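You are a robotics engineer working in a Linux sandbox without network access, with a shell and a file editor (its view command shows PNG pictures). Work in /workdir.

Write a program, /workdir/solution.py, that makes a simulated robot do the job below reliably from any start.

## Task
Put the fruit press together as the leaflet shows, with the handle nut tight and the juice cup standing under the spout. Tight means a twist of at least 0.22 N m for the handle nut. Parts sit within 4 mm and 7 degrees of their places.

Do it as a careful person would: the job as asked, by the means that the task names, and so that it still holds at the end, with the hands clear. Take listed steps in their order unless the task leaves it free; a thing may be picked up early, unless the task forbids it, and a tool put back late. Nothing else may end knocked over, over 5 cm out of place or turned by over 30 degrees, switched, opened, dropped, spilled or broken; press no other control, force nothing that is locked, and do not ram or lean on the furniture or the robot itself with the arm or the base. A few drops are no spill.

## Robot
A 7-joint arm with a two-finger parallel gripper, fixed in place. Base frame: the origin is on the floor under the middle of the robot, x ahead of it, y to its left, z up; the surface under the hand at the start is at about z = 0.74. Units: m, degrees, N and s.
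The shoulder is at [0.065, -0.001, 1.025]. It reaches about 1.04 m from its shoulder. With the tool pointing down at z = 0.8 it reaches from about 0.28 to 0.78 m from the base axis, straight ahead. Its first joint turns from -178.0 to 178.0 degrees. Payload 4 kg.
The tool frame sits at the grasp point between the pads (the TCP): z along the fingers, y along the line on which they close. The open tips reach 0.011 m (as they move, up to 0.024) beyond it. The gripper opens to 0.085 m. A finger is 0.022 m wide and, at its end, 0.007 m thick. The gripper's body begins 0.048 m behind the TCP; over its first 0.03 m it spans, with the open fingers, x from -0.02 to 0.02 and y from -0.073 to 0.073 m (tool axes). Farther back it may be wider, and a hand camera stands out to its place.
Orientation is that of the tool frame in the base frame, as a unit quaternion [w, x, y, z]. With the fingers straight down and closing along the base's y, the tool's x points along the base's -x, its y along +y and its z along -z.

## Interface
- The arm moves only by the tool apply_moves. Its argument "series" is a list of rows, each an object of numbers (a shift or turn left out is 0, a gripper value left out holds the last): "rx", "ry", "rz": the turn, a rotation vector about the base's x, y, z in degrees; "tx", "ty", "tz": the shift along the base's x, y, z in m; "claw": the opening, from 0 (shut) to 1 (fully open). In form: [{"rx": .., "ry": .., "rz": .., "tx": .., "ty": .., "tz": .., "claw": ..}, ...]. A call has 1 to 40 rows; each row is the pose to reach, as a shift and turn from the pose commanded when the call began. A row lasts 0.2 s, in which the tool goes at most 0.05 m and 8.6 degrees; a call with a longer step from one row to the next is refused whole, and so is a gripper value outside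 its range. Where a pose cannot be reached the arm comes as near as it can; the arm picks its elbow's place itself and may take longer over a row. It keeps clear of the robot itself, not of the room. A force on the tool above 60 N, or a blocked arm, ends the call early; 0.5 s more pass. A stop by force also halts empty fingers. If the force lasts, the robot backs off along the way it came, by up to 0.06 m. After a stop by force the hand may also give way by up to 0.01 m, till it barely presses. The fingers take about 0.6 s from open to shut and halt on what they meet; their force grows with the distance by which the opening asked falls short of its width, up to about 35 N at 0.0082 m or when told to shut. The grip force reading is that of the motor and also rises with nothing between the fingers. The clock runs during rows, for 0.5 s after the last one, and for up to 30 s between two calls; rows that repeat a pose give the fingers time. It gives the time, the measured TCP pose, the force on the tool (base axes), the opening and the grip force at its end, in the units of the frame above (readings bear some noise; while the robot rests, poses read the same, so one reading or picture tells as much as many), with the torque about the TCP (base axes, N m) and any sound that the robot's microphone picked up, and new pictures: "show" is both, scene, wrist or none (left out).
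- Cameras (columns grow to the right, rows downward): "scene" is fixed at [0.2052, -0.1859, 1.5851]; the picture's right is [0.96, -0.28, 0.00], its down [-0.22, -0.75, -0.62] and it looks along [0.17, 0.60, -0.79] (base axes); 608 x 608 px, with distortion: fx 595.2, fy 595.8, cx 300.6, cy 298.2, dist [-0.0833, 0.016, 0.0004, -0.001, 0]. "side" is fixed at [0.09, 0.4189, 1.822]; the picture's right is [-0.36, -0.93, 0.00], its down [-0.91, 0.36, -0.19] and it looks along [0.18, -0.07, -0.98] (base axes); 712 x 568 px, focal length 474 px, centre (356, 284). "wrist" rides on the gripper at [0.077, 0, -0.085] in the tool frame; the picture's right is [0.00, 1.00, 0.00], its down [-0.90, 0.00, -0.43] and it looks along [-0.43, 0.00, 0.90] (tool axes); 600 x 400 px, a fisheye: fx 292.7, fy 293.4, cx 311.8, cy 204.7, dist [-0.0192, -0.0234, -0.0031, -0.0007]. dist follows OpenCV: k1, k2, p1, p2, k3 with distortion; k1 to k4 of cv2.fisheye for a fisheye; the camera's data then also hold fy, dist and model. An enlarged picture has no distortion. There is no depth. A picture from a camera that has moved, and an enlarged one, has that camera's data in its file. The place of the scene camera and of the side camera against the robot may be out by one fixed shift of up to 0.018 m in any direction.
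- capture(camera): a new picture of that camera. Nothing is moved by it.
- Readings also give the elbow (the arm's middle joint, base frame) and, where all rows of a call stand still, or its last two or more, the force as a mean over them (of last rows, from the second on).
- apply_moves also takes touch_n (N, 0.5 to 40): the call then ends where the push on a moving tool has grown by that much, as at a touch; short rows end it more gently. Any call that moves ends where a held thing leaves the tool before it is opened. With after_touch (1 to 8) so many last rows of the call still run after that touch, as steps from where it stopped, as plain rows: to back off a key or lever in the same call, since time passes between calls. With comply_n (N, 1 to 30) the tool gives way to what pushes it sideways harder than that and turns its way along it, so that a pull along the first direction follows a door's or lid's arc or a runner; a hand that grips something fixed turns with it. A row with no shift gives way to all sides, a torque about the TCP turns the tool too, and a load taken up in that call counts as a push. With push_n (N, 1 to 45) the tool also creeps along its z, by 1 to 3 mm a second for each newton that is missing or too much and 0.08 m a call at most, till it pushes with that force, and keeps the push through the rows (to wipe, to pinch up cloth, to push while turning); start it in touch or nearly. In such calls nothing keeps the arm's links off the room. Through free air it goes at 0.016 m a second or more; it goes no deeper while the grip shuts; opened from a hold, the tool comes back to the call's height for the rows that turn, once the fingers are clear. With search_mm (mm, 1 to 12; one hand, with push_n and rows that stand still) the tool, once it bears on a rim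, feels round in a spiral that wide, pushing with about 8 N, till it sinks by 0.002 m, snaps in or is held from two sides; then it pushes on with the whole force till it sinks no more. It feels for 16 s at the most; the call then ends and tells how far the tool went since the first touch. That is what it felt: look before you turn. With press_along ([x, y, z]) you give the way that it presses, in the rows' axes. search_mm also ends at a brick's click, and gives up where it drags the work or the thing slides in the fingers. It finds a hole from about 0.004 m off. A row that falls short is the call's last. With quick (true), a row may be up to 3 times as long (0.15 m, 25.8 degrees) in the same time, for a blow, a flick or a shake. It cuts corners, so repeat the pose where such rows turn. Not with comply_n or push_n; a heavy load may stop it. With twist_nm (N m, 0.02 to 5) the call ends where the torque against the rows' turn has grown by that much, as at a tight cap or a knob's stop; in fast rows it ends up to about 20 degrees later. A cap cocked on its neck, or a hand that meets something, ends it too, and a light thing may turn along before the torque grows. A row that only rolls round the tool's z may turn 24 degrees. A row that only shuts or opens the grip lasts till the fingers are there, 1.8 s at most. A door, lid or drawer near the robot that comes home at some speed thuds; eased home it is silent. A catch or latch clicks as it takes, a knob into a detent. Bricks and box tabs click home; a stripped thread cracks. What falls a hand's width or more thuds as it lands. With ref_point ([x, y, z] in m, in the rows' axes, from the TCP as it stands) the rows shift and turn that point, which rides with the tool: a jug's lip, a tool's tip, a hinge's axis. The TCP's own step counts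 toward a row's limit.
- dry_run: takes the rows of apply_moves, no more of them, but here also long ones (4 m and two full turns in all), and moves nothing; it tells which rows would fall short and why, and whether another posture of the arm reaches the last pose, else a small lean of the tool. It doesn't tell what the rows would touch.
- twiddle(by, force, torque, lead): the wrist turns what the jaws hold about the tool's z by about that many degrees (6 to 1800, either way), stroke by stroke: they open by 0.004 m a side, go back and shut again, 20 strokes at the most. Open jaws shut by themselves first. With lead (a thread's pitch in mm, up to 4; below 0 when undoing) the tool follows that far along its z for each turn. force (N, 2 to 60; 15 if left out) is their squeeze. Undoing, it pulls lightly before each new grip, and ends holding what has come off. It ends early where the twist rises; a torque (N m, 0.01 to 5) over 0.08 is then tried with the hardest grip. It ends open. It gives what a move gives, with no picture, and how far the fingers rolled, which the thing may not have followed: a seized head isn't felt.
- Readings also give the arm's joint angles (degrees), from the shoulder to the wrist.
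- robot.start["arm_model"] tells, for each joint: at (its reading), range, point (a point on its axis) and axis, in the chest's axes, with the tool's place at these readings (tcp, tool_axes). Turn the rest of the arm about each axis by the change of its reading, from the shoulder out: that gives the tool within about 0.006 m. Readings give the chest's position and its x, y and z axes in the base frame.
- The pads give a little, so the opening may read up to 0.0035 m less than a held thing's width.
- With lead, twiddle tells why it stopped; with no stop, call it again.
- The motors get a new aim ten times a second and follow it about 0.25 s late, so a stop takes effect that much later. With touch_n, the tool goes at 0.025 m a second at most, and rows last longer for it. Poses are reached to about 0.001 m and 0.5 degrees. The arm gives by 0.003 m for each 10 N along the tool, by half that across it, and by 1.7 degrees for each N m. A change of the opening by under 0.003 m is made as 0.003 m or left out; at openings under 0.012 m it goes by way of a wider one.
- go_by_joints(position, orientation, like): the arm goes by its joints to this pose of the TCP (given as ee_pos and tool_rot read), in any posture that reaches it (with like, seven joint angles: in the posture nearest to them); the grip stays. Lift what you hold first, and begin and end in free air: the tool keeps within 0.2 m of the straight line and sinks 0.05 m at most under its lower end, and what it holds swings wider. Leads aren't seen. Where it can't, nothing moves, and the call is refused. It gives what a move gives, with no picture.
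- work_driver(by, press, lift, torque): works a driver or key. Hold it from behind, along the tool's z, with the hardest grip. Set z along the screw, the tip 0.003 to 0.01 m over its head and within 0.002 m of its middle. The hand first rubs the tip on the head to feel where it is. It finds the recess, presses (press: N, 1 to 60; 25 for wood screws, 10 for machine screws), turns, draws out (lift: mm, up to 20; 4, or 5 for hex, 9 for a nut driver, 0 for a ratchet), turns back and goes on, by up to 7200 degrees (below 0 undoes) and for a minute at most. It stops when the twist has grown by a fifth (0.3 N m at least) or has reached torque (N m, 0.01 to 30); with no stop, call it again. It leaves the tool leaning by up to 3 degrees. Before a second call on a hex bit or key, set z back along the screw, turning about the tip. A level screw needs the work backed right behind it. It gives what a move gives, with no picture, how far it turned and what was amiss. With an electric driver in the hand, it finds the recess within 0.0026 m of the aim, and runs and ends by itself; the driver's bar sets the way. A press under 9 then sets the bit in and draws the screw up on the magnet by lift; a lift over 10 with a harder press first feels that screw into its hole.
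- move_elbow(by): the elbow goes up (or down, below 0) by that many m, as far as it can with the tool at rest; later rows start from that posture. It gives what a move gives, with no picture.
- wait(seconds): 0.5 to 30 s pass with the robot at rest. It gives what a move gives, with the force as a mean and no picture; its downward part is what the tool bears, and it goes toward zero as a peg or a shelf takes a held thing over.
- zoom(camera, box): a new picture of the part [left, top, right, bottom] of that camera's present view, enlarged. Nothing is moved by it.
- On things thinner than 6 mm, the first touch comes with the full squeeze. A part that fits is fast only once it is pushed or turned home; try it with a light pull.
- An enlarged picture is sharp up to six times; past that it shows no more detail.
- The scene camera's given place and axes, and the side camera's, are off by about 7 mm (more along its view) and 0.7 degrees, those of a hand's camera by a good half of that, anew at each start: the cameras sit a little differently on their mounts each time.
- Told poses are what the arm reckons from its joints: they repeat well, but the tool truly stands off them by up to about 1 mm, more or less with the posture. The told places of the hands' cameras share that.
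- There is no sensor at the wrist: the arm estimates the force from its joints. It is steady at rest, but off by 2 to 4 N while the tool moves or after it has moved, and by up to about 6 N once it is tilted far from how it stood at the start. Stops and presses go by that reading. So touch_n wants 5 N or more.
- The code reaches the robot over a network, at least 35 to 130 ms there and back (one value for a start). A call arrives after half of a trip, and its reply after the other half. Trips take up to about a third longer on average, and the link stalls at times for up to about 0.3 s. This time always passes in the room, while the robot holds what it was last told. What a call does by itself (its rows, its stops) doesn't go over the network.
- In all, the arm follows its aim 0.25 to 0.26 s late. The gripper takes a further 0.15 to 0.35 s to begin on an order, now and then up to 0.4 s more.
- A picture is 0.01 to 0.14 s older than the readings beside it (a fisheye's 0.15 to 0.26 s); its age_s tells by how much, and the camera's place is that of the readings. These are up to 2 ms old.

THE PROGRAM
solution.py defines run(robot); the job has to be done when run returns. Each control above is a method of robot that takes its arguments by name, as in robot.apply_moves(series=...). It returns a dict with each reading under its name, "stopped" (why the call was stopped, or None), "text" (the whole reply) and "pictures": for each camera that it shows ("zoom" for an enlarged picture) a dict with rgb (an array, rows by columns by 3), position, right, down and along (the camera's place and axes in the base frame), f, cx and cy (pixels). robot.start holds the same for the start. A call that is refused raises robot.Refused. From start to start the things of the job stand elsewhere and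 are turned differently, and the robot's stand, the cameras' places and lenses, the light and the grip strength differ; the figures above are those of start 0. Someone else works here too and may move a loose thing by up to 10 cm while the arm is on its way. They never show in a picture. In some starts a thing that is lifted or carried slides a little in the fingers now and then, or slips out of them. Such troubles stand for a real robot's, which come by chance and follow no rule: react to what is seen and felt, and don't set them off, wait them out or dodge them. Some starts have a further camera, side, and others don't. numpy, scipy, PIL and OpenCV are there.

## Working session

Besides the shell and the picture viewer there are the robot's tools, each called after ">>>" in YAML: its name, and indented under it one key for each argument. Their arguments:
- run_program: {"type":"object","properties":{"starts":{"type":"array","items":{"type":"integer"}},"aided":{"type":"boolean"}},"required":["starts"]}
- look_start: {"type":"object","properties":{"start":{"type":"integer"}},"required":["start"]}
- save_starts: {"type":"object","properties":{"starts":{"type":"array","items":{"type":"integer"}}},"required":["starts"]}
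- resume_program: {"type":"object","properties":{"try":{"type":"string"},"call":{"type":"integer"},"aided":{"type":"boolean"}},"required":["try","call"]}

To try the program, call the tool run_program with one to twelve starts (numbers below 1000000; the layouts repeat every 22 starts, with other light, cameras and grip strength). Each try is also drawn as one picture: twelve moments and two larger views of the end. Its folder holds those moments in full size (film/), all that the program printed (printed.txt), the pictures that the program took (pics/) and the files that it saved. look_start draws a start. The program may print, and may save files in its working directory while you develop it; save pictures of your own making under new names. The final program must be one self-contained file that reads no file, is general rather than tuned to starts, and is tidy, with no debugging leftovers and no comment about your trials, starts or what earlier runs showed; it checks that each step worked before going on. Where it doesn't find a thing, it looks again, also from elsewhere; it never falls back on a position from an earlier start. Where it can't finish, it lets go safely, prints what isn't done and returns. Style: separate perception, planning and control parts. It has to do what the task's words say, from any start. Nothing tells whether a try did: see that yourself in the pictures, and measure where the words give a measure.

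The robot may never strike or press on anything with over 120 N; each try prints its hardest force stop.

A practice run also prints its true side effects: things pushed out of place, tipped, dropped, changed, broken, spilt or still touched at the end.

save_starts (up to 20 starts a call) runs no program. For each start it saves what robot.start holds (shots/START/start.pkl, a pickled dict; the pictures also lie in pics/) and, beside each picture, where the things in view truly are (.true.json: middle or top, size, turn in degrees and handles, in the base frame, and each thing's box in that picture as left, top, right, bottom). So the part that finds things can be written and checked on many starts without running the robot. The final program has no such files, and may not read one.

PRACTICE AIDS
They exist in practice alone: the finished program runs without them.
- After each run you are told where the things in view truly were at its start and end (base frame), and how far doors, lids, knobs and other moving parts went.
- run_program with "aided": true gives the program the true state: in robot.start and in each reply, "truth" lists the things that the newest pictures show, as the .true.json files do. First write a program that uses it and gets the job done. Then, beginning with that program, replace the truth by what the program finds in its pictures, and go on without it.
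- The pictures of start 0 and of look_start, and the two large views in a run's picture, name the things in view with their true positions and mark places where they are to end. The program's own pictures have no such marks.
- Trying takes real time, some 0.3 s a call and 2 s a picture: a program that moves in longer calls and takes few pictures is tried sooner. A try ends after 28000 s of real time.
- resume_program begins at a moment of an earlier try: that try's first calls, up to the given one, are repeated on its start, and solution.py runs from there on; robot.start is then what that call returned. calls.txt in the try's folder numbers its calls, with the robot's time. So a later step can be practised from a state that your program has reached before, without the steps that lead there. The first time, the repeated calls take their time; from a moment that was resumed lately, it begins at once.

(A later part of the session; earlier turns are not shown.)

```bash
cd /workdir; ls; wc -l src/*.py; sed -n 270,300p runs/030_start5003/log.txt | cut -c1-400
```

```text
__pycache__
build.sh
exp.sh
pics
runs
shots
solution.py
src
src_bak1
src_bak2
src_bak3
src_bak4
src_bak5
src_bak6
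start0
work
   272 src/a_geometry.py
   169 src/b_models.py
   303 src/c_vision.py
   270 src/d_find.py
   183 src/d_g_fallen.py
    86 src/e_reach.py
   331 src/f_plan.py
   108 src/g_arm.py
   525 src/h_task.py
   133 src/z_debug.py
  2380 total
[747|c342]   v119 inspect block [387.2 363.5 896.5] y0.0 t0.2 s0.84/0.84 n108 d[-0.2, 0.4, -0.0] r[0.0, -0.4, 0.0]
[747|c342] STEP 17 washer
[747|c342]   > search
[753|c344]   v120 fallen #1 x1 washer 14s ['[327.7 691.9 736.7] y3.0 t8.0 q0.84']
[760|c346]   v121 fallen #2 x2 washer 16s ['[328.2 690.5 739.0] y2.6 t0.6 q0.81']
[760|c346]   confirm True [327.7 691.9 736.7] y3.0 t8.0 -> [328.2 690.5 739.0] y2.6 t0.6 q0.81
[770|c348]   v122 rerefit washer [327.9 690.5 738.7] y2.6 t0.0 s0.78/0.78 n176 d[-0.3, -0.0, -0.3] r[0.0, -0.0, 0.0]
[770|c348]   v122 rerefit washer [328.1 690.6 738.5] y2.6 t1.2 s0.78/0.78 n176 d[-0.3, -0.1, -0.6] r[1.1, -1.3, -0.0]
[773|c350]   v123 rerefit washer [327.2 689.1 739.8] y2.6 t0.0 s0.07/0.07 n164 d[-0.7, -1.4, 1.0] r[0.0, -0.0, 0.0]
[773|c350]   v123 rerefit washer [327.2 689.1 739.5] y2.6 t1.3 s0.07/0.07 n163 d[-0.8, -1.5, 0.7] r[1.1, -0.8, 0.0]
[777|c351]   X approach the washer isn't where it was seen
[777|c351]   > search
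[780|c353]   v124 fallen #3 x1 washer 7s ['[377.8 746.4 737.4] y16.6 t2.9 q0.68']
[787|c355]   v125 fallen #4 x2 washer 5s ['[378.3 745.8 739.2] y17.4 t0.6 q0.77']
[787|c355]   confirm True [377.8 746.4 737.4] y16.6 t2.9 -> [378.3 745.8 739.2] y17.4 t0.6 q0.77
[793|c357]   v126 rerefit washer [378.4 745.7 739.4] y17.4 t0.0 s0.77/0.77 n168 d[0.0, -0.1, 0.2] r[-0.0, -0.0, -0.0]
[793|c357]   v126 rerefit washer [378.4 745.7 739.5] y17.4 t0.4 s0.78/0.78 n168 d[-0.0, -0.2, 0.4] r[-0.2, -0.8, 0.0]
[793|c358]   ! apply_moves {} contact_force: [1.0, 1.1, 0.6] | finger_gap: 0.0564 | joint angles: [68.0, 63.6, 0.3, 53.8, 4.1, 36.5, -8.5] | stops so far: 1, the hardest at 60 N | stopped in row 11: the force on the tool passed its limit at 60 N (the readings are from after the stop); the commanded pose is now the measured one
[796|c358]   X move the arm stopped in row 11: the force on the tool passed its limit at 60 N (the readings are from after the stop); the commanded pose is now the measured one
[796|c358]   > search
[802|c361]   v127 fallen #5 x1 washer 6s ['[377.1 746.9 746.1] y-75.0 t32.1 q0.57']
[809|c363]   v128 fallen #6 x2 washer 8s ['[378.3 745.8 739.0] y133.9 t0.9 q0.77']
[809|c363]   confirm True [377.1 746.9 746.1] y-75.0 t32.1 -> [378.3 745.8 739.0] y133.9 t0.9 q0.77
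[816|c365]   v129 rerefit washer [378.4 746.1 738.4] y133.9 t0.0 s0.78/0.78 n168 d[0.1, 0.3, -0.6] r[-0.0, 0.0, -0.0]
[820|c367]   v130 rerefit washer [378.3 745.1 739.7] y133.9 t0.0 s0.80/0.80 n150 d[-0.1, -1.0, 1.3] r[0.0, -0.0, -0.0]
[820|c367]   plan L35+ w42 dep6 d0 c4.5 tw 0.0 q [84, 77, 19, 30, 16, 61, -74]
[826|c369]   gripped gap 41.2 force 37.4 F[0.8, 1.2, 5.2]
[834|c372]   v131 held washer [347.9 322.3 969.3] y165.3 t0.8 s0.89/0.89 n132 d[0.2, 0.8, 0.3] r[-0.0, -0.8, -0.0]
[834|c373]   v132 refit_press base [387.0 362.6 740.5] y-45.0 t0.1 s0.80/0.80 n86 d[0.2, -0.1, 0.7] r[-0.1, 0.0, 0.0]
[837|c375]   v133 held washer [386.7 363.0 947.4] y165.3 t0.9 s0.87/0.87 n132 d[0.1, -0.1, -0.0] r[-0.4, -0.5, -0.3]
[837|c376]   v134 refit_press base [387.3 362.8 740.5] y-44.3 t0.1 s0.87/0.87 n161 d[0.3, 0.3, 0.7] r[-0.1, 0.0, 0.6]
```

```bash
cd /workdir; cat src/g_arm.py
```

```text
# ======================================================================================
# Control: the arm, the gripper and the cameras
# ======================================================================================

class Arm:
    """The robot's controls in terms of tool poses."""

    def __init__(self, robot):
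        self.robot, self.reach = robot, Reach(robot.start)
        self.aim, self.samples = None, 0        # the pose last commanded, and the readings behind that estimate
        self.offset, self.pairs = np.zeros(3), []       # of the told camera places against the told tool places
        self.take(robot.start)
        self.lens = robot.start["pictures"].get("wrist") or robot.capture(camera="wrist")["pictures"]["wrist"]
        self.seat = inverse(self.tool) @ camera_pose(self.lens)     # the camera on the hand, as told
        self.mount = np.eye(4)                                      # what it is off by

    def take(self, reading, aim=None):
        """Note a reading, taken after going to the aim. Returns why the call stopped early, if it did."""
        w, x, y, z = reading["tool_rot"]
        self.told = np.array(reading["ee_pos"])
        self.tool = frame(Rotation.from_quat([x, y, z, w]).as_matrix(), self.told + self.offset)
        self.gap, self.joints = reading["finger_gap"], np.array(reading["joint angles"])
        stopped = reading.get("stopped")
        # Rows count from the commanded pose, which isn't told. The readings scatter round it.
        if aim is None or stopped or distance(aim, self.tool) > 2.5 * MM or turn_between(aim, self.tool) > 1.2:
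            aim, self.samples = self.tool, 0
        self.samples += 1
        self.aim = rigid(blend(aim, self.tool, max(1 / self.samples, 0.12)))
        return stopped

    def align(self, camera):
        """Bring the readings in line with a told camera pose. Turns of the hand tell the seat from the offset."""
        self.pairs.append(np.c_[self.tool[:3, :3], np.eye(3), camera[:3, 3] - self.told])
        table = np.vstack(self.pairs + [0.2 * np.eye(3, 7, 3)])
        self.seat[:3, 3], offset = np.linalg.lstsq(table[:, :6], table[:, 6], rcond=None)[0].reshape(2, 3)
        self.aim, self.offset = shift(*(offset - self.offset)) @ self.aim, offset
        self.tool = camera @ inverse(self.seat)

    def near(self, pose):
        return distance(self.tool, pose) < 25 * MM and turn_between(self.tool, pose) < 12.0

    def follow(self, poses, gap=None, **options):
        """Take the tool through the poses, a row each if they lie close. Returns why it stopped early, if it did."""
        poses = [pose for a, b in zip([self.aim, *poses], poses) for pose in straight(a, b, 46 * MM, 8.2)]
        while True:
            rows = []
            while poses and len(rows) < 40 and turn_between(self.aim, poses[0]) < 160.0:
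                pose = poses.pop(0)
                values = np.r_[pose[:3, 3] - self.aim[:3, 3], rotation_between(self.aim, pose)]
                rows.append(dict(zip(("tx", "ty", "tz", "rx", "ry", "rz"), map(float, values))))
            if gap is not None:
                rows[0]["claw"] = float(np.clip(gap / OPEN_GAP, 0.0, 1.0))
            stopped = self.take(self.robot.apply_moves(series=rows, **options), pose)
            if stopped or not poses or not self.near(pose):
                return stopped
            poses = straight(self.aim, poses[0], 46 * MM, 8.2) + poses[1:]

    def set_gap(self, gap):
        return self.follow([self.aim] * 2, gap)

    def feel_for_hole(self, force, width):
        """Press down and feel round in a spiral till what is held sinks."""
        self.take(self.robot.apply_moves(series=[{"tz": 0.0}] * 2, push_n=force, search_mm=width / MM,
                                         press_along=[0.0, 0.0, -1.0]))

    def unfold(self, tool):
        """Go to the pose by the joints, into the posture with the elbow up. False if that is refused."""
        x, y, z, w = map(float, Rotation.from_matrix(tool[:3, :3]).as_quat())
        try:
            self.take(self.robot.go_by_joints(position=tool[:3, 3].tolist(), orientation=[w, x, y, z],
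                                              like=self.reach.posture(tool).tolist()))
        except self.robot.Refused:
            return False
        self.take(self.robot.wait(seconds=0.5))
        return True

    @property
    def eye(self):
        return moved(self.tool, self.seat[:3, 3])

    def wrist_pixels(self, points):
        """Where the points lie in the wrist camera's fisheye picture."""
        local = moved(inverse(self.tool @ self.seat @ self.mount), points)
        angle = np.arctan2(np.linalg.norm(local[:, :2], axis=1), local[:, 2]).clip(max=1.2)
        angle = angle * np.polyval([*self.lens["dist"][::-1], 1.0], angle ** 2)
        return unit(local[:, :2]) * angle[:, None] * self.lens["f"] + [self.lens["cx"], self.lens["cy"]]

    def look(self, points, border=8 * MM):
        """An enlarged wrist picture of the points and their surroundings."""
        points = np.atleast_2d(points)
        size = np.array(self.lens["rgb"].shape[1::-1])
        pixels = self.wrist_pixels(points).clip(0, size)
        border = border / np.linalg.norm(points.mean(0) - self.eye) * self.lens["f"]
        half = int(np.clip(np.ptp(pixels, axis=0).max() / 2 + border, 50, 170))
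        middle = ((pixels.min(0) + pixels.max(0)) / 2).clip(half, size - half).astype(int)
        box = [*(middle - half).tolist(), *(middle + half).tolist()]
        picture = self.robot.zoom(camera="wrist", box=box)["pictures"]["zoom"]
        self.align(camera_pose(picture))
        return View(picture, self.mount, self.tool, self.gap)

    def fixed_views(self):
        """Undistorted pictures from the cameras that stand in the room."""
        for name, picture in self.robot.start["pictures"].items():
            if name != "wrist":
                box = [0, 0, *picture["rgb"].shape[1::-1]]
                yield View(self.robot.zoom(camera=name, box=box)["pictures"]["zoom"])
```

```bash
cd /workdir; cat src/h_task.py
```

```text
# ======================================================================================
# Control: the job
# ======================================================================================

class Setback(Exception):
    """This attempt at a step has failed; another may work."""


class Unfinished(Exception):
    """The job can't be finished."""


# Places to look at, as (metres farther out, degrees to the left) from the press, seen from the robot.
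TILES = [(-0.05, -24), (-0.19, -33), (-0.03, -46), (0.18, -30), (0.22, -3), (0.22, 20), (0.15, 38), (-0.02, 27)]

TOUCH, PUSH = 8.0, 16.0     # N
TIGHTENING = 0.8            # N m; the 0.22 asked for, and a margin for the noise of the arm's reading
HOVER = 9 * MM              # so far above its guide a part waits for the last look
ATTEMPTS, STROKES = 20, 60


class Assembler:
    def __init__(self, robot):
        self.arm = Arm(robot)
        self.reach = self.arm.reach
        self.world = self.planner = None
        self.held = None        # the plan for the part in the hand
        self.taken_from = None  # how that part lay before
        self.astray = None      # where a part was last known to be, if it has gone missing
        self.to_do = leaflet_steps()

    # ---- moving

    def move(self, poses, gap=None, rest=False):
        """Go through free air."""
        stopped = self.arm.follow(poses + poses[-1:] * 3 * rest, gap)
        self.check_grip()
        if stopped:
            raise Setback(f"the arm {stopped}")

    def check_grip(self):
        if self.held and self.arm.gap < self.held.hold.width - 6 * MM:
            name, self.astray, self.held = self.held.step.shape.name, self.held_item.centre, None
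            raise Setback(f"the {name} slipped out of the hand")

    @property
    def held_item(self):
        return Item(self.held.step.shape, self.arm.tool @ inverse(self.held.hold.pose))

    @property
    def load(self):
        return [moved(inverse(self.held.hold.pose), self.held.step.shape.hull)] if self.held else []

    def rise(self):
        """Go straight up, gently at first, till the hand and its load pass over everything."""
        top = self.planner.aloft(self.arm.tool, self.load)
        if top[2, 3] > self.arm.tool[2, 3] + 3 * MM:
            clear = raised(self.arm.tool, min(top[2, 3] - self.arm.tool[2, 3], 28 * MM))
            self.move(straight(self.arm.tool, clear, 6 * MM) + straight(clear, top, 30 * MM))

    def travel(self, goal, gap=None):
        """Go over everything to a pose that is high enough itself, and come to rest there."""
        self.rise()
        if not self.held and (abs(self.arm.joints[2]) > 45.0 or abs(self.arm.joints[4]) > 120.0):
            self.unfold()
        self.move(self.planner.route(self.arm.tool, goal), gap, rest=True)
        if not self.arm.near(self.planner.fenced(goal)):
            self.unfold()
            self.move(self.planner.route(self.arm.tool, goal), gap, rest=True)

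    def unfold(self):
        """Bring the arm back to its working posture, high enough for the tool to swing on the way."""
        high = self.reach.within(raised(self.arm.tool, 45 * MM))
        self.move(straight(self.arm.tool, high))
        azimuth = self.reach.azimuth(high[:3, 3])
        self.arm.unfold(self.reach.within(shift(*high[:3, 3]) @ pointing_down(azimuth, SIGHT_LEAN)))
        self.check_grip()
        self.rise()

    def feel(self, *legs, force=TOUCH):
        """Go along (pose, stride) legs, ending at the first touch. Returns whether there was one."""
        poses = [self.arm.tool]
        for goal, stride in legs:
            poses += straight(poses[-1], goal, stride)
        touched = self.arm.follow(poses[1:], touch_n=force)
        self.check_grip()
        return bool(touched)

    # ---- finding the press

    def view_from(self, eye, point, yaw=0.0):
        return self.reach.viewpoint(eye, point, self.arm.seat, yaw)

    def go_to_view(self, goal):
        """Change between view poses before anything is known about the table."""
        if abs(self.arm.joints[2]) < 30.0 and abs(self.arm.joints[6]) < 140.0 or not self.arm.unfold(goal):
            self.move(self.reach.arc(self.arm.tool, goal), OPEN_GAP, rest=True)

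    def pan_guesses(self):
        """Places where the press may stand: from the room's cameras, then from a sweep with the hand's."""
        yield from (red_pan(view, TABLE_GUESS) for view in self.arm.fixed_views())
        ahead = self.reach.azimuth(self.arm.tool[:3, 3])
        for aside in (0.0, 35.0, 70.0, -35.0):
            point = self.reach.point(ahead + aside, 0.55, TABLE_GUESS)
            self.go_to_view(self.view_from(self.reach.point(ahead + aside, 0.45, TABLE_GUESS + 0.48), point))
            yield red_pan(self.arm.look(point, 0.25), TABLE_GUESS)

    def calibrate_at(self, pan):
        """View the press from four sides. That gives both its pose and the wrist camera's true seat."""
        views, fits = [], []
        for yaw, side, slant in ((0, 180, 15), (100, -90, 20), (0, 0, 10), (-100, 90, 20)):
            way = np.cos(np.radians(slant)) * UP + np.sin(np.radians(slant)) * compass(self.reach.azimuth(pan) + side)
            goal = self.view_from(pan + 0.36 * way, pan, yaw)
            if views:
                self.move(self.reach.arc(self.arm.tool, goal), rest=True)
            else:
                self.go_to_view(goal)
            views.append(self.arm.look(pan, 0.15 if fits else 0.18))
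            fits.append(spot_base(views[-1], TABLE_GUESS))
            if fits[-1].support < CONVINCING:
                return None, fits[-1]
            pan = fits[-1].pose[:3, 3] + PAN_FLOOR * UP
        return calibrate(views, [fit.pose for fit in fits])

    def find_press(self):
        for pan in self.pan_guesses():
            for _ in range(2 if pan is not None else 0):
                mount, fit = self.calibrate_at(pan)
                if mount is None:
                    break
                if fit.support > CONVINCING:
                    self.arm.mount, self.world = mount, World(fit.pose)
                    self.planner = Planner(self.world, self.reach)
                    return
        raise Unfinished("the press base wasn't found")

    def find_moved_press(self):
        """Look for the press round where it stood. Returns the view that shows it."""
        world = self.world
        for tile in ((0.0, 0.0), (0.05, 15.0), (0.05, -15.0)):
            view = self.look_over(self.tile(*tile))
            mounted = [solid.at(inverse(world.base.pose)) for item in world.mounted for solid in item.solids]
            fit = spot_base(view, world.table, mounted)
            if fit.support > CONVINCING:
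                world.move_press(world.base, levelled(fit.pose, world.table))
                return view
        raise Unfinished("the press is lost from sight")

    # ---- finding the parts

    def tile(self, outward, leftward):
        centre, reach = self.world.base.centre, self.reach
        return reach.point(reach.azimuth(centre) + leftward, reach.radius(centre) + outward, self.world.table)

    def look_over(self, point):
        """A wide view of the table round the point."""
        point = np.r_[point[:2], self.world.table]
        toward_middle = self.tile(-0.08, 0.0) - point
        share = max(0.15, 1 - 0.3 / max(np.linalg.norm(toward_middle), MM))
        eye = point + share * toward_middle + 0.46 * UP
        self.travel(self.view_from(eye, point), None if self.held else OPEN_GAP)
        return self.arm.look(point, 0.19)

    def survey(self):
        """Look over the table for the parts, the rack and the leaflet."""
        world, views = self.world, []
        for tile in TILES:
            views.append(self.look_over(self.tile(*tile)))
            found = detect(views[-1], KIT, world.table + 0.75 * MAT_THICKNESS, world.base.solids)
            world.merge([item for item in found if self.planner.at_hand(item)])
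        guess = shift(*self.tile(0.2, 0.0)) @ turn("z", self.reach.azimuth(world.base.centre))
        world.leaflet, world.mats = find_leaflet(views, guess), find_mats(views, world)
        world.rack = [RACK.at(item.pose) for item in world.loose_parts(STAVE)]
        self.planner.mark_area()

    def confirm(self, sighting, view):
        """Look at a sighting from nearer and from another side. Returns the part if both views bear it out."""
        self.travel(self.planner.vantage(sighting, view.eye, self.arm.seat))
        found = detect_fallen([view, self.arm.look(sighting.hull, 50 * MM)], sighting.shape, self.world)
        return next((item for item in found if item.quality > 0.55 and self.planner.at_hand(item)), None)

    def search_points(self):
        """Places to look at that cover all sides of the press, the mats and the table round them."""
        points = [self.world.base.centre + 0.12 * compass(side) for side in range(0, 360, 90)]
        for point in chain((self.tile(*tile) for tile in TILES), *(mat.corners for mat in self.world.mats)):
            if min(np.linalg.norm((point - other)[:2]) for other in points) > 0.09:
                points.append(point)
        return sorted(points, key=self.reach.azimuth)

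    def search(self, shape):
        """Look for a part: round where it went astray if that is known, or else all over the table."""
        points = self.search_points()
        if self.astray is not None:
            points = [self.astray] + sorted(points, key=lambda point: np.linalg.norm((point - self.astray)[:2]))[:5]
        self.astray = None
        for point in points:
            view = self.look_over(point)
            for sighting in apart_in(view, filter(self.planner.at_hand, detect_fallen([view], shape, self.world)))[:3]:
                item = self.confirm(sighting, view)
                if item:
                    self.world.loose.append(item)
                    return

    # ---- measuring

    def refit(self, item, views, slack):
        """Bring a part's pose up to date. False if the last view doesn't show it there."""
        fit = relocate(item, views, self.world.blockers(item.centre, without=item), slack)
        if fit.support < CONVINCING:
            return False
        item.pose = fit.pose
        if item in self.world.mounted:
            item.pose = swung(item.pose, item.pose[:3, 2], UP, item.centre)
        return True

    def refit_held(self, margin=-1.0):
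        """Measure how the part sits in the fingers. False unless that beats its known pose by the margin."""
        view = self.arm.look(self.held_item.hull, 6 * MM)
        item, blockers = self.held_item, self.world.blockers(self.held_item.centre)
        to_beat = max(CONVINCING, assess(item.shape, item.pose, [view], blockers).support + margin)
        fit = locate_held(item.shape, self.held.hold.pose, view, blockers)
        if fit.support > to_beat:
            self.held.hold = replace(self.held.hold, pose=rigid(inverse(fit.pose) @ view.tool))
        return fit.support > to_beat

    def refit_press(self, shape, views):
        """Bring the press's pose up to date by one of its parts. False if that isn't where it was."""
        self.world.level_press()
        anchor = self.world.anchor(shape)
        blockers = self.world.blockers(anchor.centre, without=anchor) + self.held_item.solids
        fit = locate(shape, anchor.pose, views, spread(1.5, 0.5, 0.1, 0.7), blockers, tries=2)
        if fit.seen < 40:       # the hand and its load hide it, so the last look still stands
            return len(views) > 1
        if fit.support > 0.8 * CONVINCING:
            self.world.move_press(anchor, fit.pose)
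        return fit.support > 0.8 * CONVINCING

    def inspect(self, item, from_aside=False):
        """Draw the hand back and measure a part that it has let go of."""
        if from_aside:
            self.travel(self.planner.vantage(item, self.arm.eye, self.arm.seat))
        else:
            self.travel(self.planner.standoff(self.arm.tool))
        view = self.arm.look(item.hull, 25 * MM)
        if item.shape is NUT:
            item.pose = best_yaw(NUT, item.pose, view)[0]
        return locate(item.shape, item.pose, [view], spread(1, 1, 1.5, 1.5), self.world.blockers(item.centre, item))

    # ---- picking up

    def choose(self, step):
        """A loose part for the step or else one that is in its way, with a plan for it."""
        world = self.world
        for _ in range(4):
            if self.astray is not None or not world.loose_parts(step.shape):
                self.search(step.shape)
            items = sorted(world.loose_parts(step.shape), key=self.planner.lateness)
            for item in chain(items, *map(world.neighbours, items)):
                plan = self.planner.fetching(item, step, self.arm.tool)
                if plan:
                    return item, plan
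            if items:
                self.lose(items[0])
        raise Unfinished(f"there is no {step.shape.name} that the hand can get at")

    def lose(self, item):
        self.world.loose.remove(item)
        self.astray = item.centre

    def approach(self, item, plan, replan):
        """Bring the open hand to just above a part, looking at it twice on the way. Returns the final plan."""
        arm, planner, name = self.arm, self.planner, item.shape.name
        self.travel(planner.standoff(item.pose @ plan.hold.pose), plan.hold.opening)
        views = [arm.look(item.hull, 20 * MM)]
        if not self.refit(item, views, 3.0):
            raise Setback(f"the {name} isn't where it was seen")
        plan = replan()
        if plan is None:
            raise Setback(f"the {name} can't be taken as planned")
        grip = item.pose @ plan.hold.pose
        if turn_between(arm.tool, grip) > 10.0 or abs(arm.gap - plan.hold.opening) > 5 * MM:
            self.travel(planner.standoff(grip), plan.hold.opening)
        self.move(straight(arm.tool, backed_off(grip, plan.hold.depth + 12 * MM), 25 * MM), rest=True)
        views.append(arm.look(item.hull))
        if not self.refit(item, views, 1.5):
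            self.move(straight(arm.tool, planner.standoff(grip)))
            raise Setback(f"the {name} isn't where it was seen")
        return plan

    def grip(self, item, hold):
        """Go down over the part and close on it. Returns the hold as it has turned out."""
        arm, grip = self.arm, item.pose @ hold.pose
        advance = (tip_reach(hold.width) - tip_reach(arm.gap)) * -grip[2, 2]     # of the tips as they close
        legs = [(backed_off(grip, hold.depth + 4 * MM), 5 * MM), (backed_off(grip, 4 * MM), 4 * MM), (grip, 2 * MM)]
        if self.feel(*legs, *[(raised(grip, -advance - 4 * MM), 1.5 * MM)] * hold.grounded):
            if arm.tool[2, 3] + advance - grip[2, 3] > 0.45 * hold.depth:
                self.move(straight(arm.tool, backed_off(grip, hold.depth + 12 * MM), 6 * MM))
                raise Setback(f"the fingers met something on the way down to the {item.shape.name}")
            self.move([raised(arm.tool, advance + 0.5 * MM)])
        arm.set_gap(0.0)
        if not -5 * MM < arm.gap - hold.width < 3 * MM:
            arm.set_gap(hold.opening)
            raise Setback(f"the fingers didn't close on the {item.shape.name}")
        pose = inverse(item.pose) @ arm.tool
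        return replace(hold, pose=pose @ shift(y=(inverse(pose) @ hold.pose)[1, 3]))    # the jaws centre the part

    def pick(self, step):
        item, plan = self.choose(step)
        try:
            plan = self.approach(item, plan, lambda: self.planner.transfer(item, plan.step, self.arm.tool))
            self.held = replace(plan, hold=self.grip(item, plan.hold))
        except Setback:
            self.world.misses.append(item.pose @ plan.hold.pose)
            self.lose(item)
            raise
        self.world.loose.remove(item)
        self.taken_from = item.pose
        way_out = self.planner.way_from_under_pan(item)
        if way_out.any():
            lifted = raised(self.arm.tool, 3 * MM)
            self.feel((lifted, 2 * MM), (shift(*way_out) @ lifted, 4 * MM))

    # ---- putting down

    def seat_pose(self):
        return self.planner.anchor_pose(self.held.step) @ self.held.seat

    def tool_over_seat(self, height=0.0):
        """The tool pose that has the held part this high above its seat."""
        return raised(self.seat_pose(), height) @ self.held.hold.pose

    def height_over_seat(self):
        return self.arm.tool[2, 3] - self.tool_over_seat()[2, 3]

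    def outside(self, tool):
        """The pose moved out in front of the press by as much as the step's part slides in."""
        return shift(*(-self.held.step.slide * self.planner.anchor_pose(self.held.step)[:3, 1])) @ tool

    def look_at_seat(self, earlier=()):
        """Measure the held part, then the press. Returns the view of that, or None if it isn't where it was."""
        step = self.held.step
        if earlier:     # down at the press the part is in shadow, so only a clear slide counts
            self.refit_held(margin=0.2)
        elif not self.refit_held():
            raise Setback(f"it isn't clear how the {step.shape.name} sits in the hand")
        view = self.arm.look(moved(self.world.anchor(step.anchor).pose, step.anchor.edges[0][::5, :3]), 4 * MM)
        return view if self.refit_press(step.anchor, [*earlier, view]) else None

    def line_up(self):
        """Bring the held part to just above where it goes in."""
        step = self.held.step
        for _ in range(4):
            self.travel(self.planner.standoff(self.tool_over_seat(), self.load))
            planned = self.tool_over_seat()
            view = self.look_at_seat()
            if view is None:
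                self.find_moved_press()
            now = self.tool_over_seat()
            if distance(planned, now) > 3 * MM or turn_between(planned, now) > 3.0:
                self.held = self.planner.placing(step, self.held.hold) or self.held
            if view is None or turn_between(self.arm.tool, self.tool_over_seat()) > 20.0:
                continue
            hover = self.outside(self.tool_over_seat(step.entry + HOVER))
            above = self.reach.within(raised(hover, max(self.arm.tool[2, 3] - hover[2, 3] - 15 * MM, 0.0)))
            self.move(straight(self.arm.tool, above, 20 * MM) + straight(above, hover, 20 * MM), rest=True)
            if self.look_at_seat([view]):
                return
        raise Setback(f"the {step.shape.name} couldn't be lined up")

    def lower(self):
        """Take the part down into its seat. False if it is held up on the way."""
        step, drop = self.held.step, self.held.drop
        end = drop if drop else -2 * MM
        legs = [(step.entry + HOVER, MM), (step.entry + 4 * MM, 3 * MM), (step.entry - 5 * MM, 1.5 * MM),
                (end + 5 * MM, 5 * MM)]
        legs = [leg for leg in legs if leg[0] > end + 4 * MM] + [(end, 1.5 * MM)]
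        self.feel(*((self.tool_over_seat(height), stride) for height, stride in legs), force=PUSH)
        return self.height_over_seat() < drop + 3.5 * MM

    def work_in(self):
        """Feel for the hole with a part that is held up at its rim. False if it still doesn't go home."""
        if self.held.step.drop or self.height_over_seat() > self.held.step.entry + 3 * MM:
            return False
        self.arm.feel_for_hole(10.0, 3 * MM)
        self.check_grip()
        return self.height_over_seat() < 3.5 * MM

    def slide_in(self):
        """Touch down in front of the seat and skim sideways into it. False if something is in the way."""
        self.feel((self.outside(self.tool_over_seat(4 * MM)), 3 * MM),
                  (self.outside(self.tool_over_seat(-3 * MM)), 1.5 * MM))
        skim = self.height_over_seat() + 1.5 * MM
        if skim > 5 * MM or self.feel((self.outside(self.tool_over_seat(skim)), 2 * MM),
                                      (self.tool_over_seat(skim), 3 * MM)):
            return False
        self.feel((self.tool_over_seat(skim - 2.5 * MM), 1.5 * MM))
        return True

    def let_go(self):
        plan, self.held = self.held, None
        self.arm.set_gap(plan.hold.width + RELEASE_ROOM)

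    def set_aside(self):
        """Put the held part down on a free spot of the table, or else back where it was taken from."""
        if self.held.step.anchor:
            shape, hold = self.held.step.shape, self.held.hold
            plans = filter(None, (self.planner.placing(parking, hold) for parking in self.planner.parkings(shape)))
            self.held = next(plans, replace(self.held, step=Step(shape, [], 0.0, anchor=None), seat=self.taken_from))
        self.travel(self.planner.standoff(self.tool_over_seat(), self.load))
        self.refit_held()
        self.move(straight(self.arm.tool, self.reach.within(self.tool_over_seat(0.08)), 20 * MM))
        self.feel((self.tool_over_seat(10 * MM), 5 * MM), (self.tool_over_seat(-8 * MM), 1.5 * MM))
        self.world.loose.append(self.held_item)
        self.let_go()

    def place(self):
        """Put the held part in its seat, and see that it sits there."""
        step = self.held.step
        for again in range(3):
            self.line_up()
            if self.slide_in() if step.slide else self.lower() or again and self.work_in():
                break
            print(f"The {step.shape.name} was held up {self.height_over_seat() / MM:.0f} mm above its seat.")
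        else:
            raise Setback(f"the {step.shape.name} doesn't go in")
        item = Item(step.shape, self.seat_pose())
        if step.twist:
            self.wind(item, step.twist)
        self.let_go()
        if not any(sits_as(item, self.inspect(item, from_aside)) for from_aside in (False, True, True)):
            self.astray = item.centre
            raise Setback(f"the {item.shape.name} doesn't sit in its place")
        self.world.mounted.append(item)

    # ---- screwing the nut down

    def travel_left(self, nut):
        return nut.pose[2, 3] - self.world.table - STACK[-1]

    def wind(self, nut, angle):
        """Turn the gripped nut clockwise, leaning on it lightly. Returns whether the twist stopped it."""
        start, hold = nut.pose, inverse(nut.pose) @ self.arm.tool
        turns = steps(0.0, angle, 8.0 if self.travel_left(nut) > 3 * MM else 2.5)[1:]
        poses = [raised(start @ turn("z", -by), -THREAD_PITCH * by / 360) for by in turns]
        stopped = self.arm.follow([raised(pose, -1.2 * MM) @ hold for pose in poses], twist_nm=TIGHTENING)
        nut.pose = min(poses, key=lambda pose: turn_between(pose @ hold, self.arm.tool))
        return bool(stopped)

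    def stroke(self, nut):
        """Turn the nut on by one grip. Returns whether it stood still against the full twist."""
        plan = self.planner.stroke(nut)
        if plan is None:
            raise Unfinished("the hand can't get at the handle nut")
        plan = self.approach(nut, plan, lambda: self.planner.stroke(nut))
        self.grip(nut, plan.hold)
        before = nut.pose
        resisted = self.wind(nut, plan.step.twist)
        self.arm.set_gap(plan.hold.opening)
        if resisted or self.travel_left(nut) < 1.5 * MM:
            self.inspect(nut)
        return resisted and abs(wrapped(bearing(nut.pose[:3, 0]) - bearing(before[:3, 0]), NUT.period)) < 10.0

    def tighten(self):
        nut = self.world.anchor(NUT)
        for _ in range(STROKES):
            try:
                if self.stroke(nut):
                    if self.travel_left(nut) > 3 * MM:
                        raise Unfinished("the handle nut jams before it is down")
                    return
            except Setback as setback:
                print(f"Trying again: {setback}.")
                nut.pose = best_yaw(NUT, nut.pose, self.find_moved_press())[0]
        raise Unfinished("the handle nut doesn't get tight")

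    # ---- the job

    def carry_out(self, step):
        for _ in range(ATTEMPTS):
            try:
                if self.held:
                    self.set_aside()
                self.pick(step)
                if self.held.step is step:
                    return self.place()
            except Setback as setback:
                print(f"Trying again: {setback}.")
        raise Unfinished(f"the {step.shape.name} couldn't be put in its place")

    def assemble(self):
        self.find_press()
        self.survey()
        while self.to_do:
            step = self.planner.next_step(self.to_do)
            self.carry_out(step)
            if step.shape is NUT:
                self.tighten()
            self.to_do.remove(step)

    def withdraw(self):
        """Put down whatever is in the hand, and take the hand clear."""
        with suppress(Setback, self.arm.robot.Refused):
            if self.held:
                self.set_aside()
        with suppress(Setback, self.arm.robot.Refused):
            if self.held:
                fall = self.planner.lowest(self.arm.tool, self.load) - self.world.table
                self.feel((raised(self.arm.tool, -fall), 4 * MM))
                self.let_go()
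            if self.planner:
                self.move(straight(self.arm.tool, self.planner.standoff(self.arm.tool), 10 * MM))
                self.rise()


def run(robot):
    assembler = Assembler(robot)
    try:
        assembler.assemble()
        print("The press is assembled, the handle nut is tight and the cup stands under the spout.")
    except (Unfinished, Setback, robot.Refused) as reason:
        print(f"Stopped: {reason}.")
        print("Not done:", ", ".join(step.shape.name for step in assembler.to_do))
    assembler.withdraw()
```

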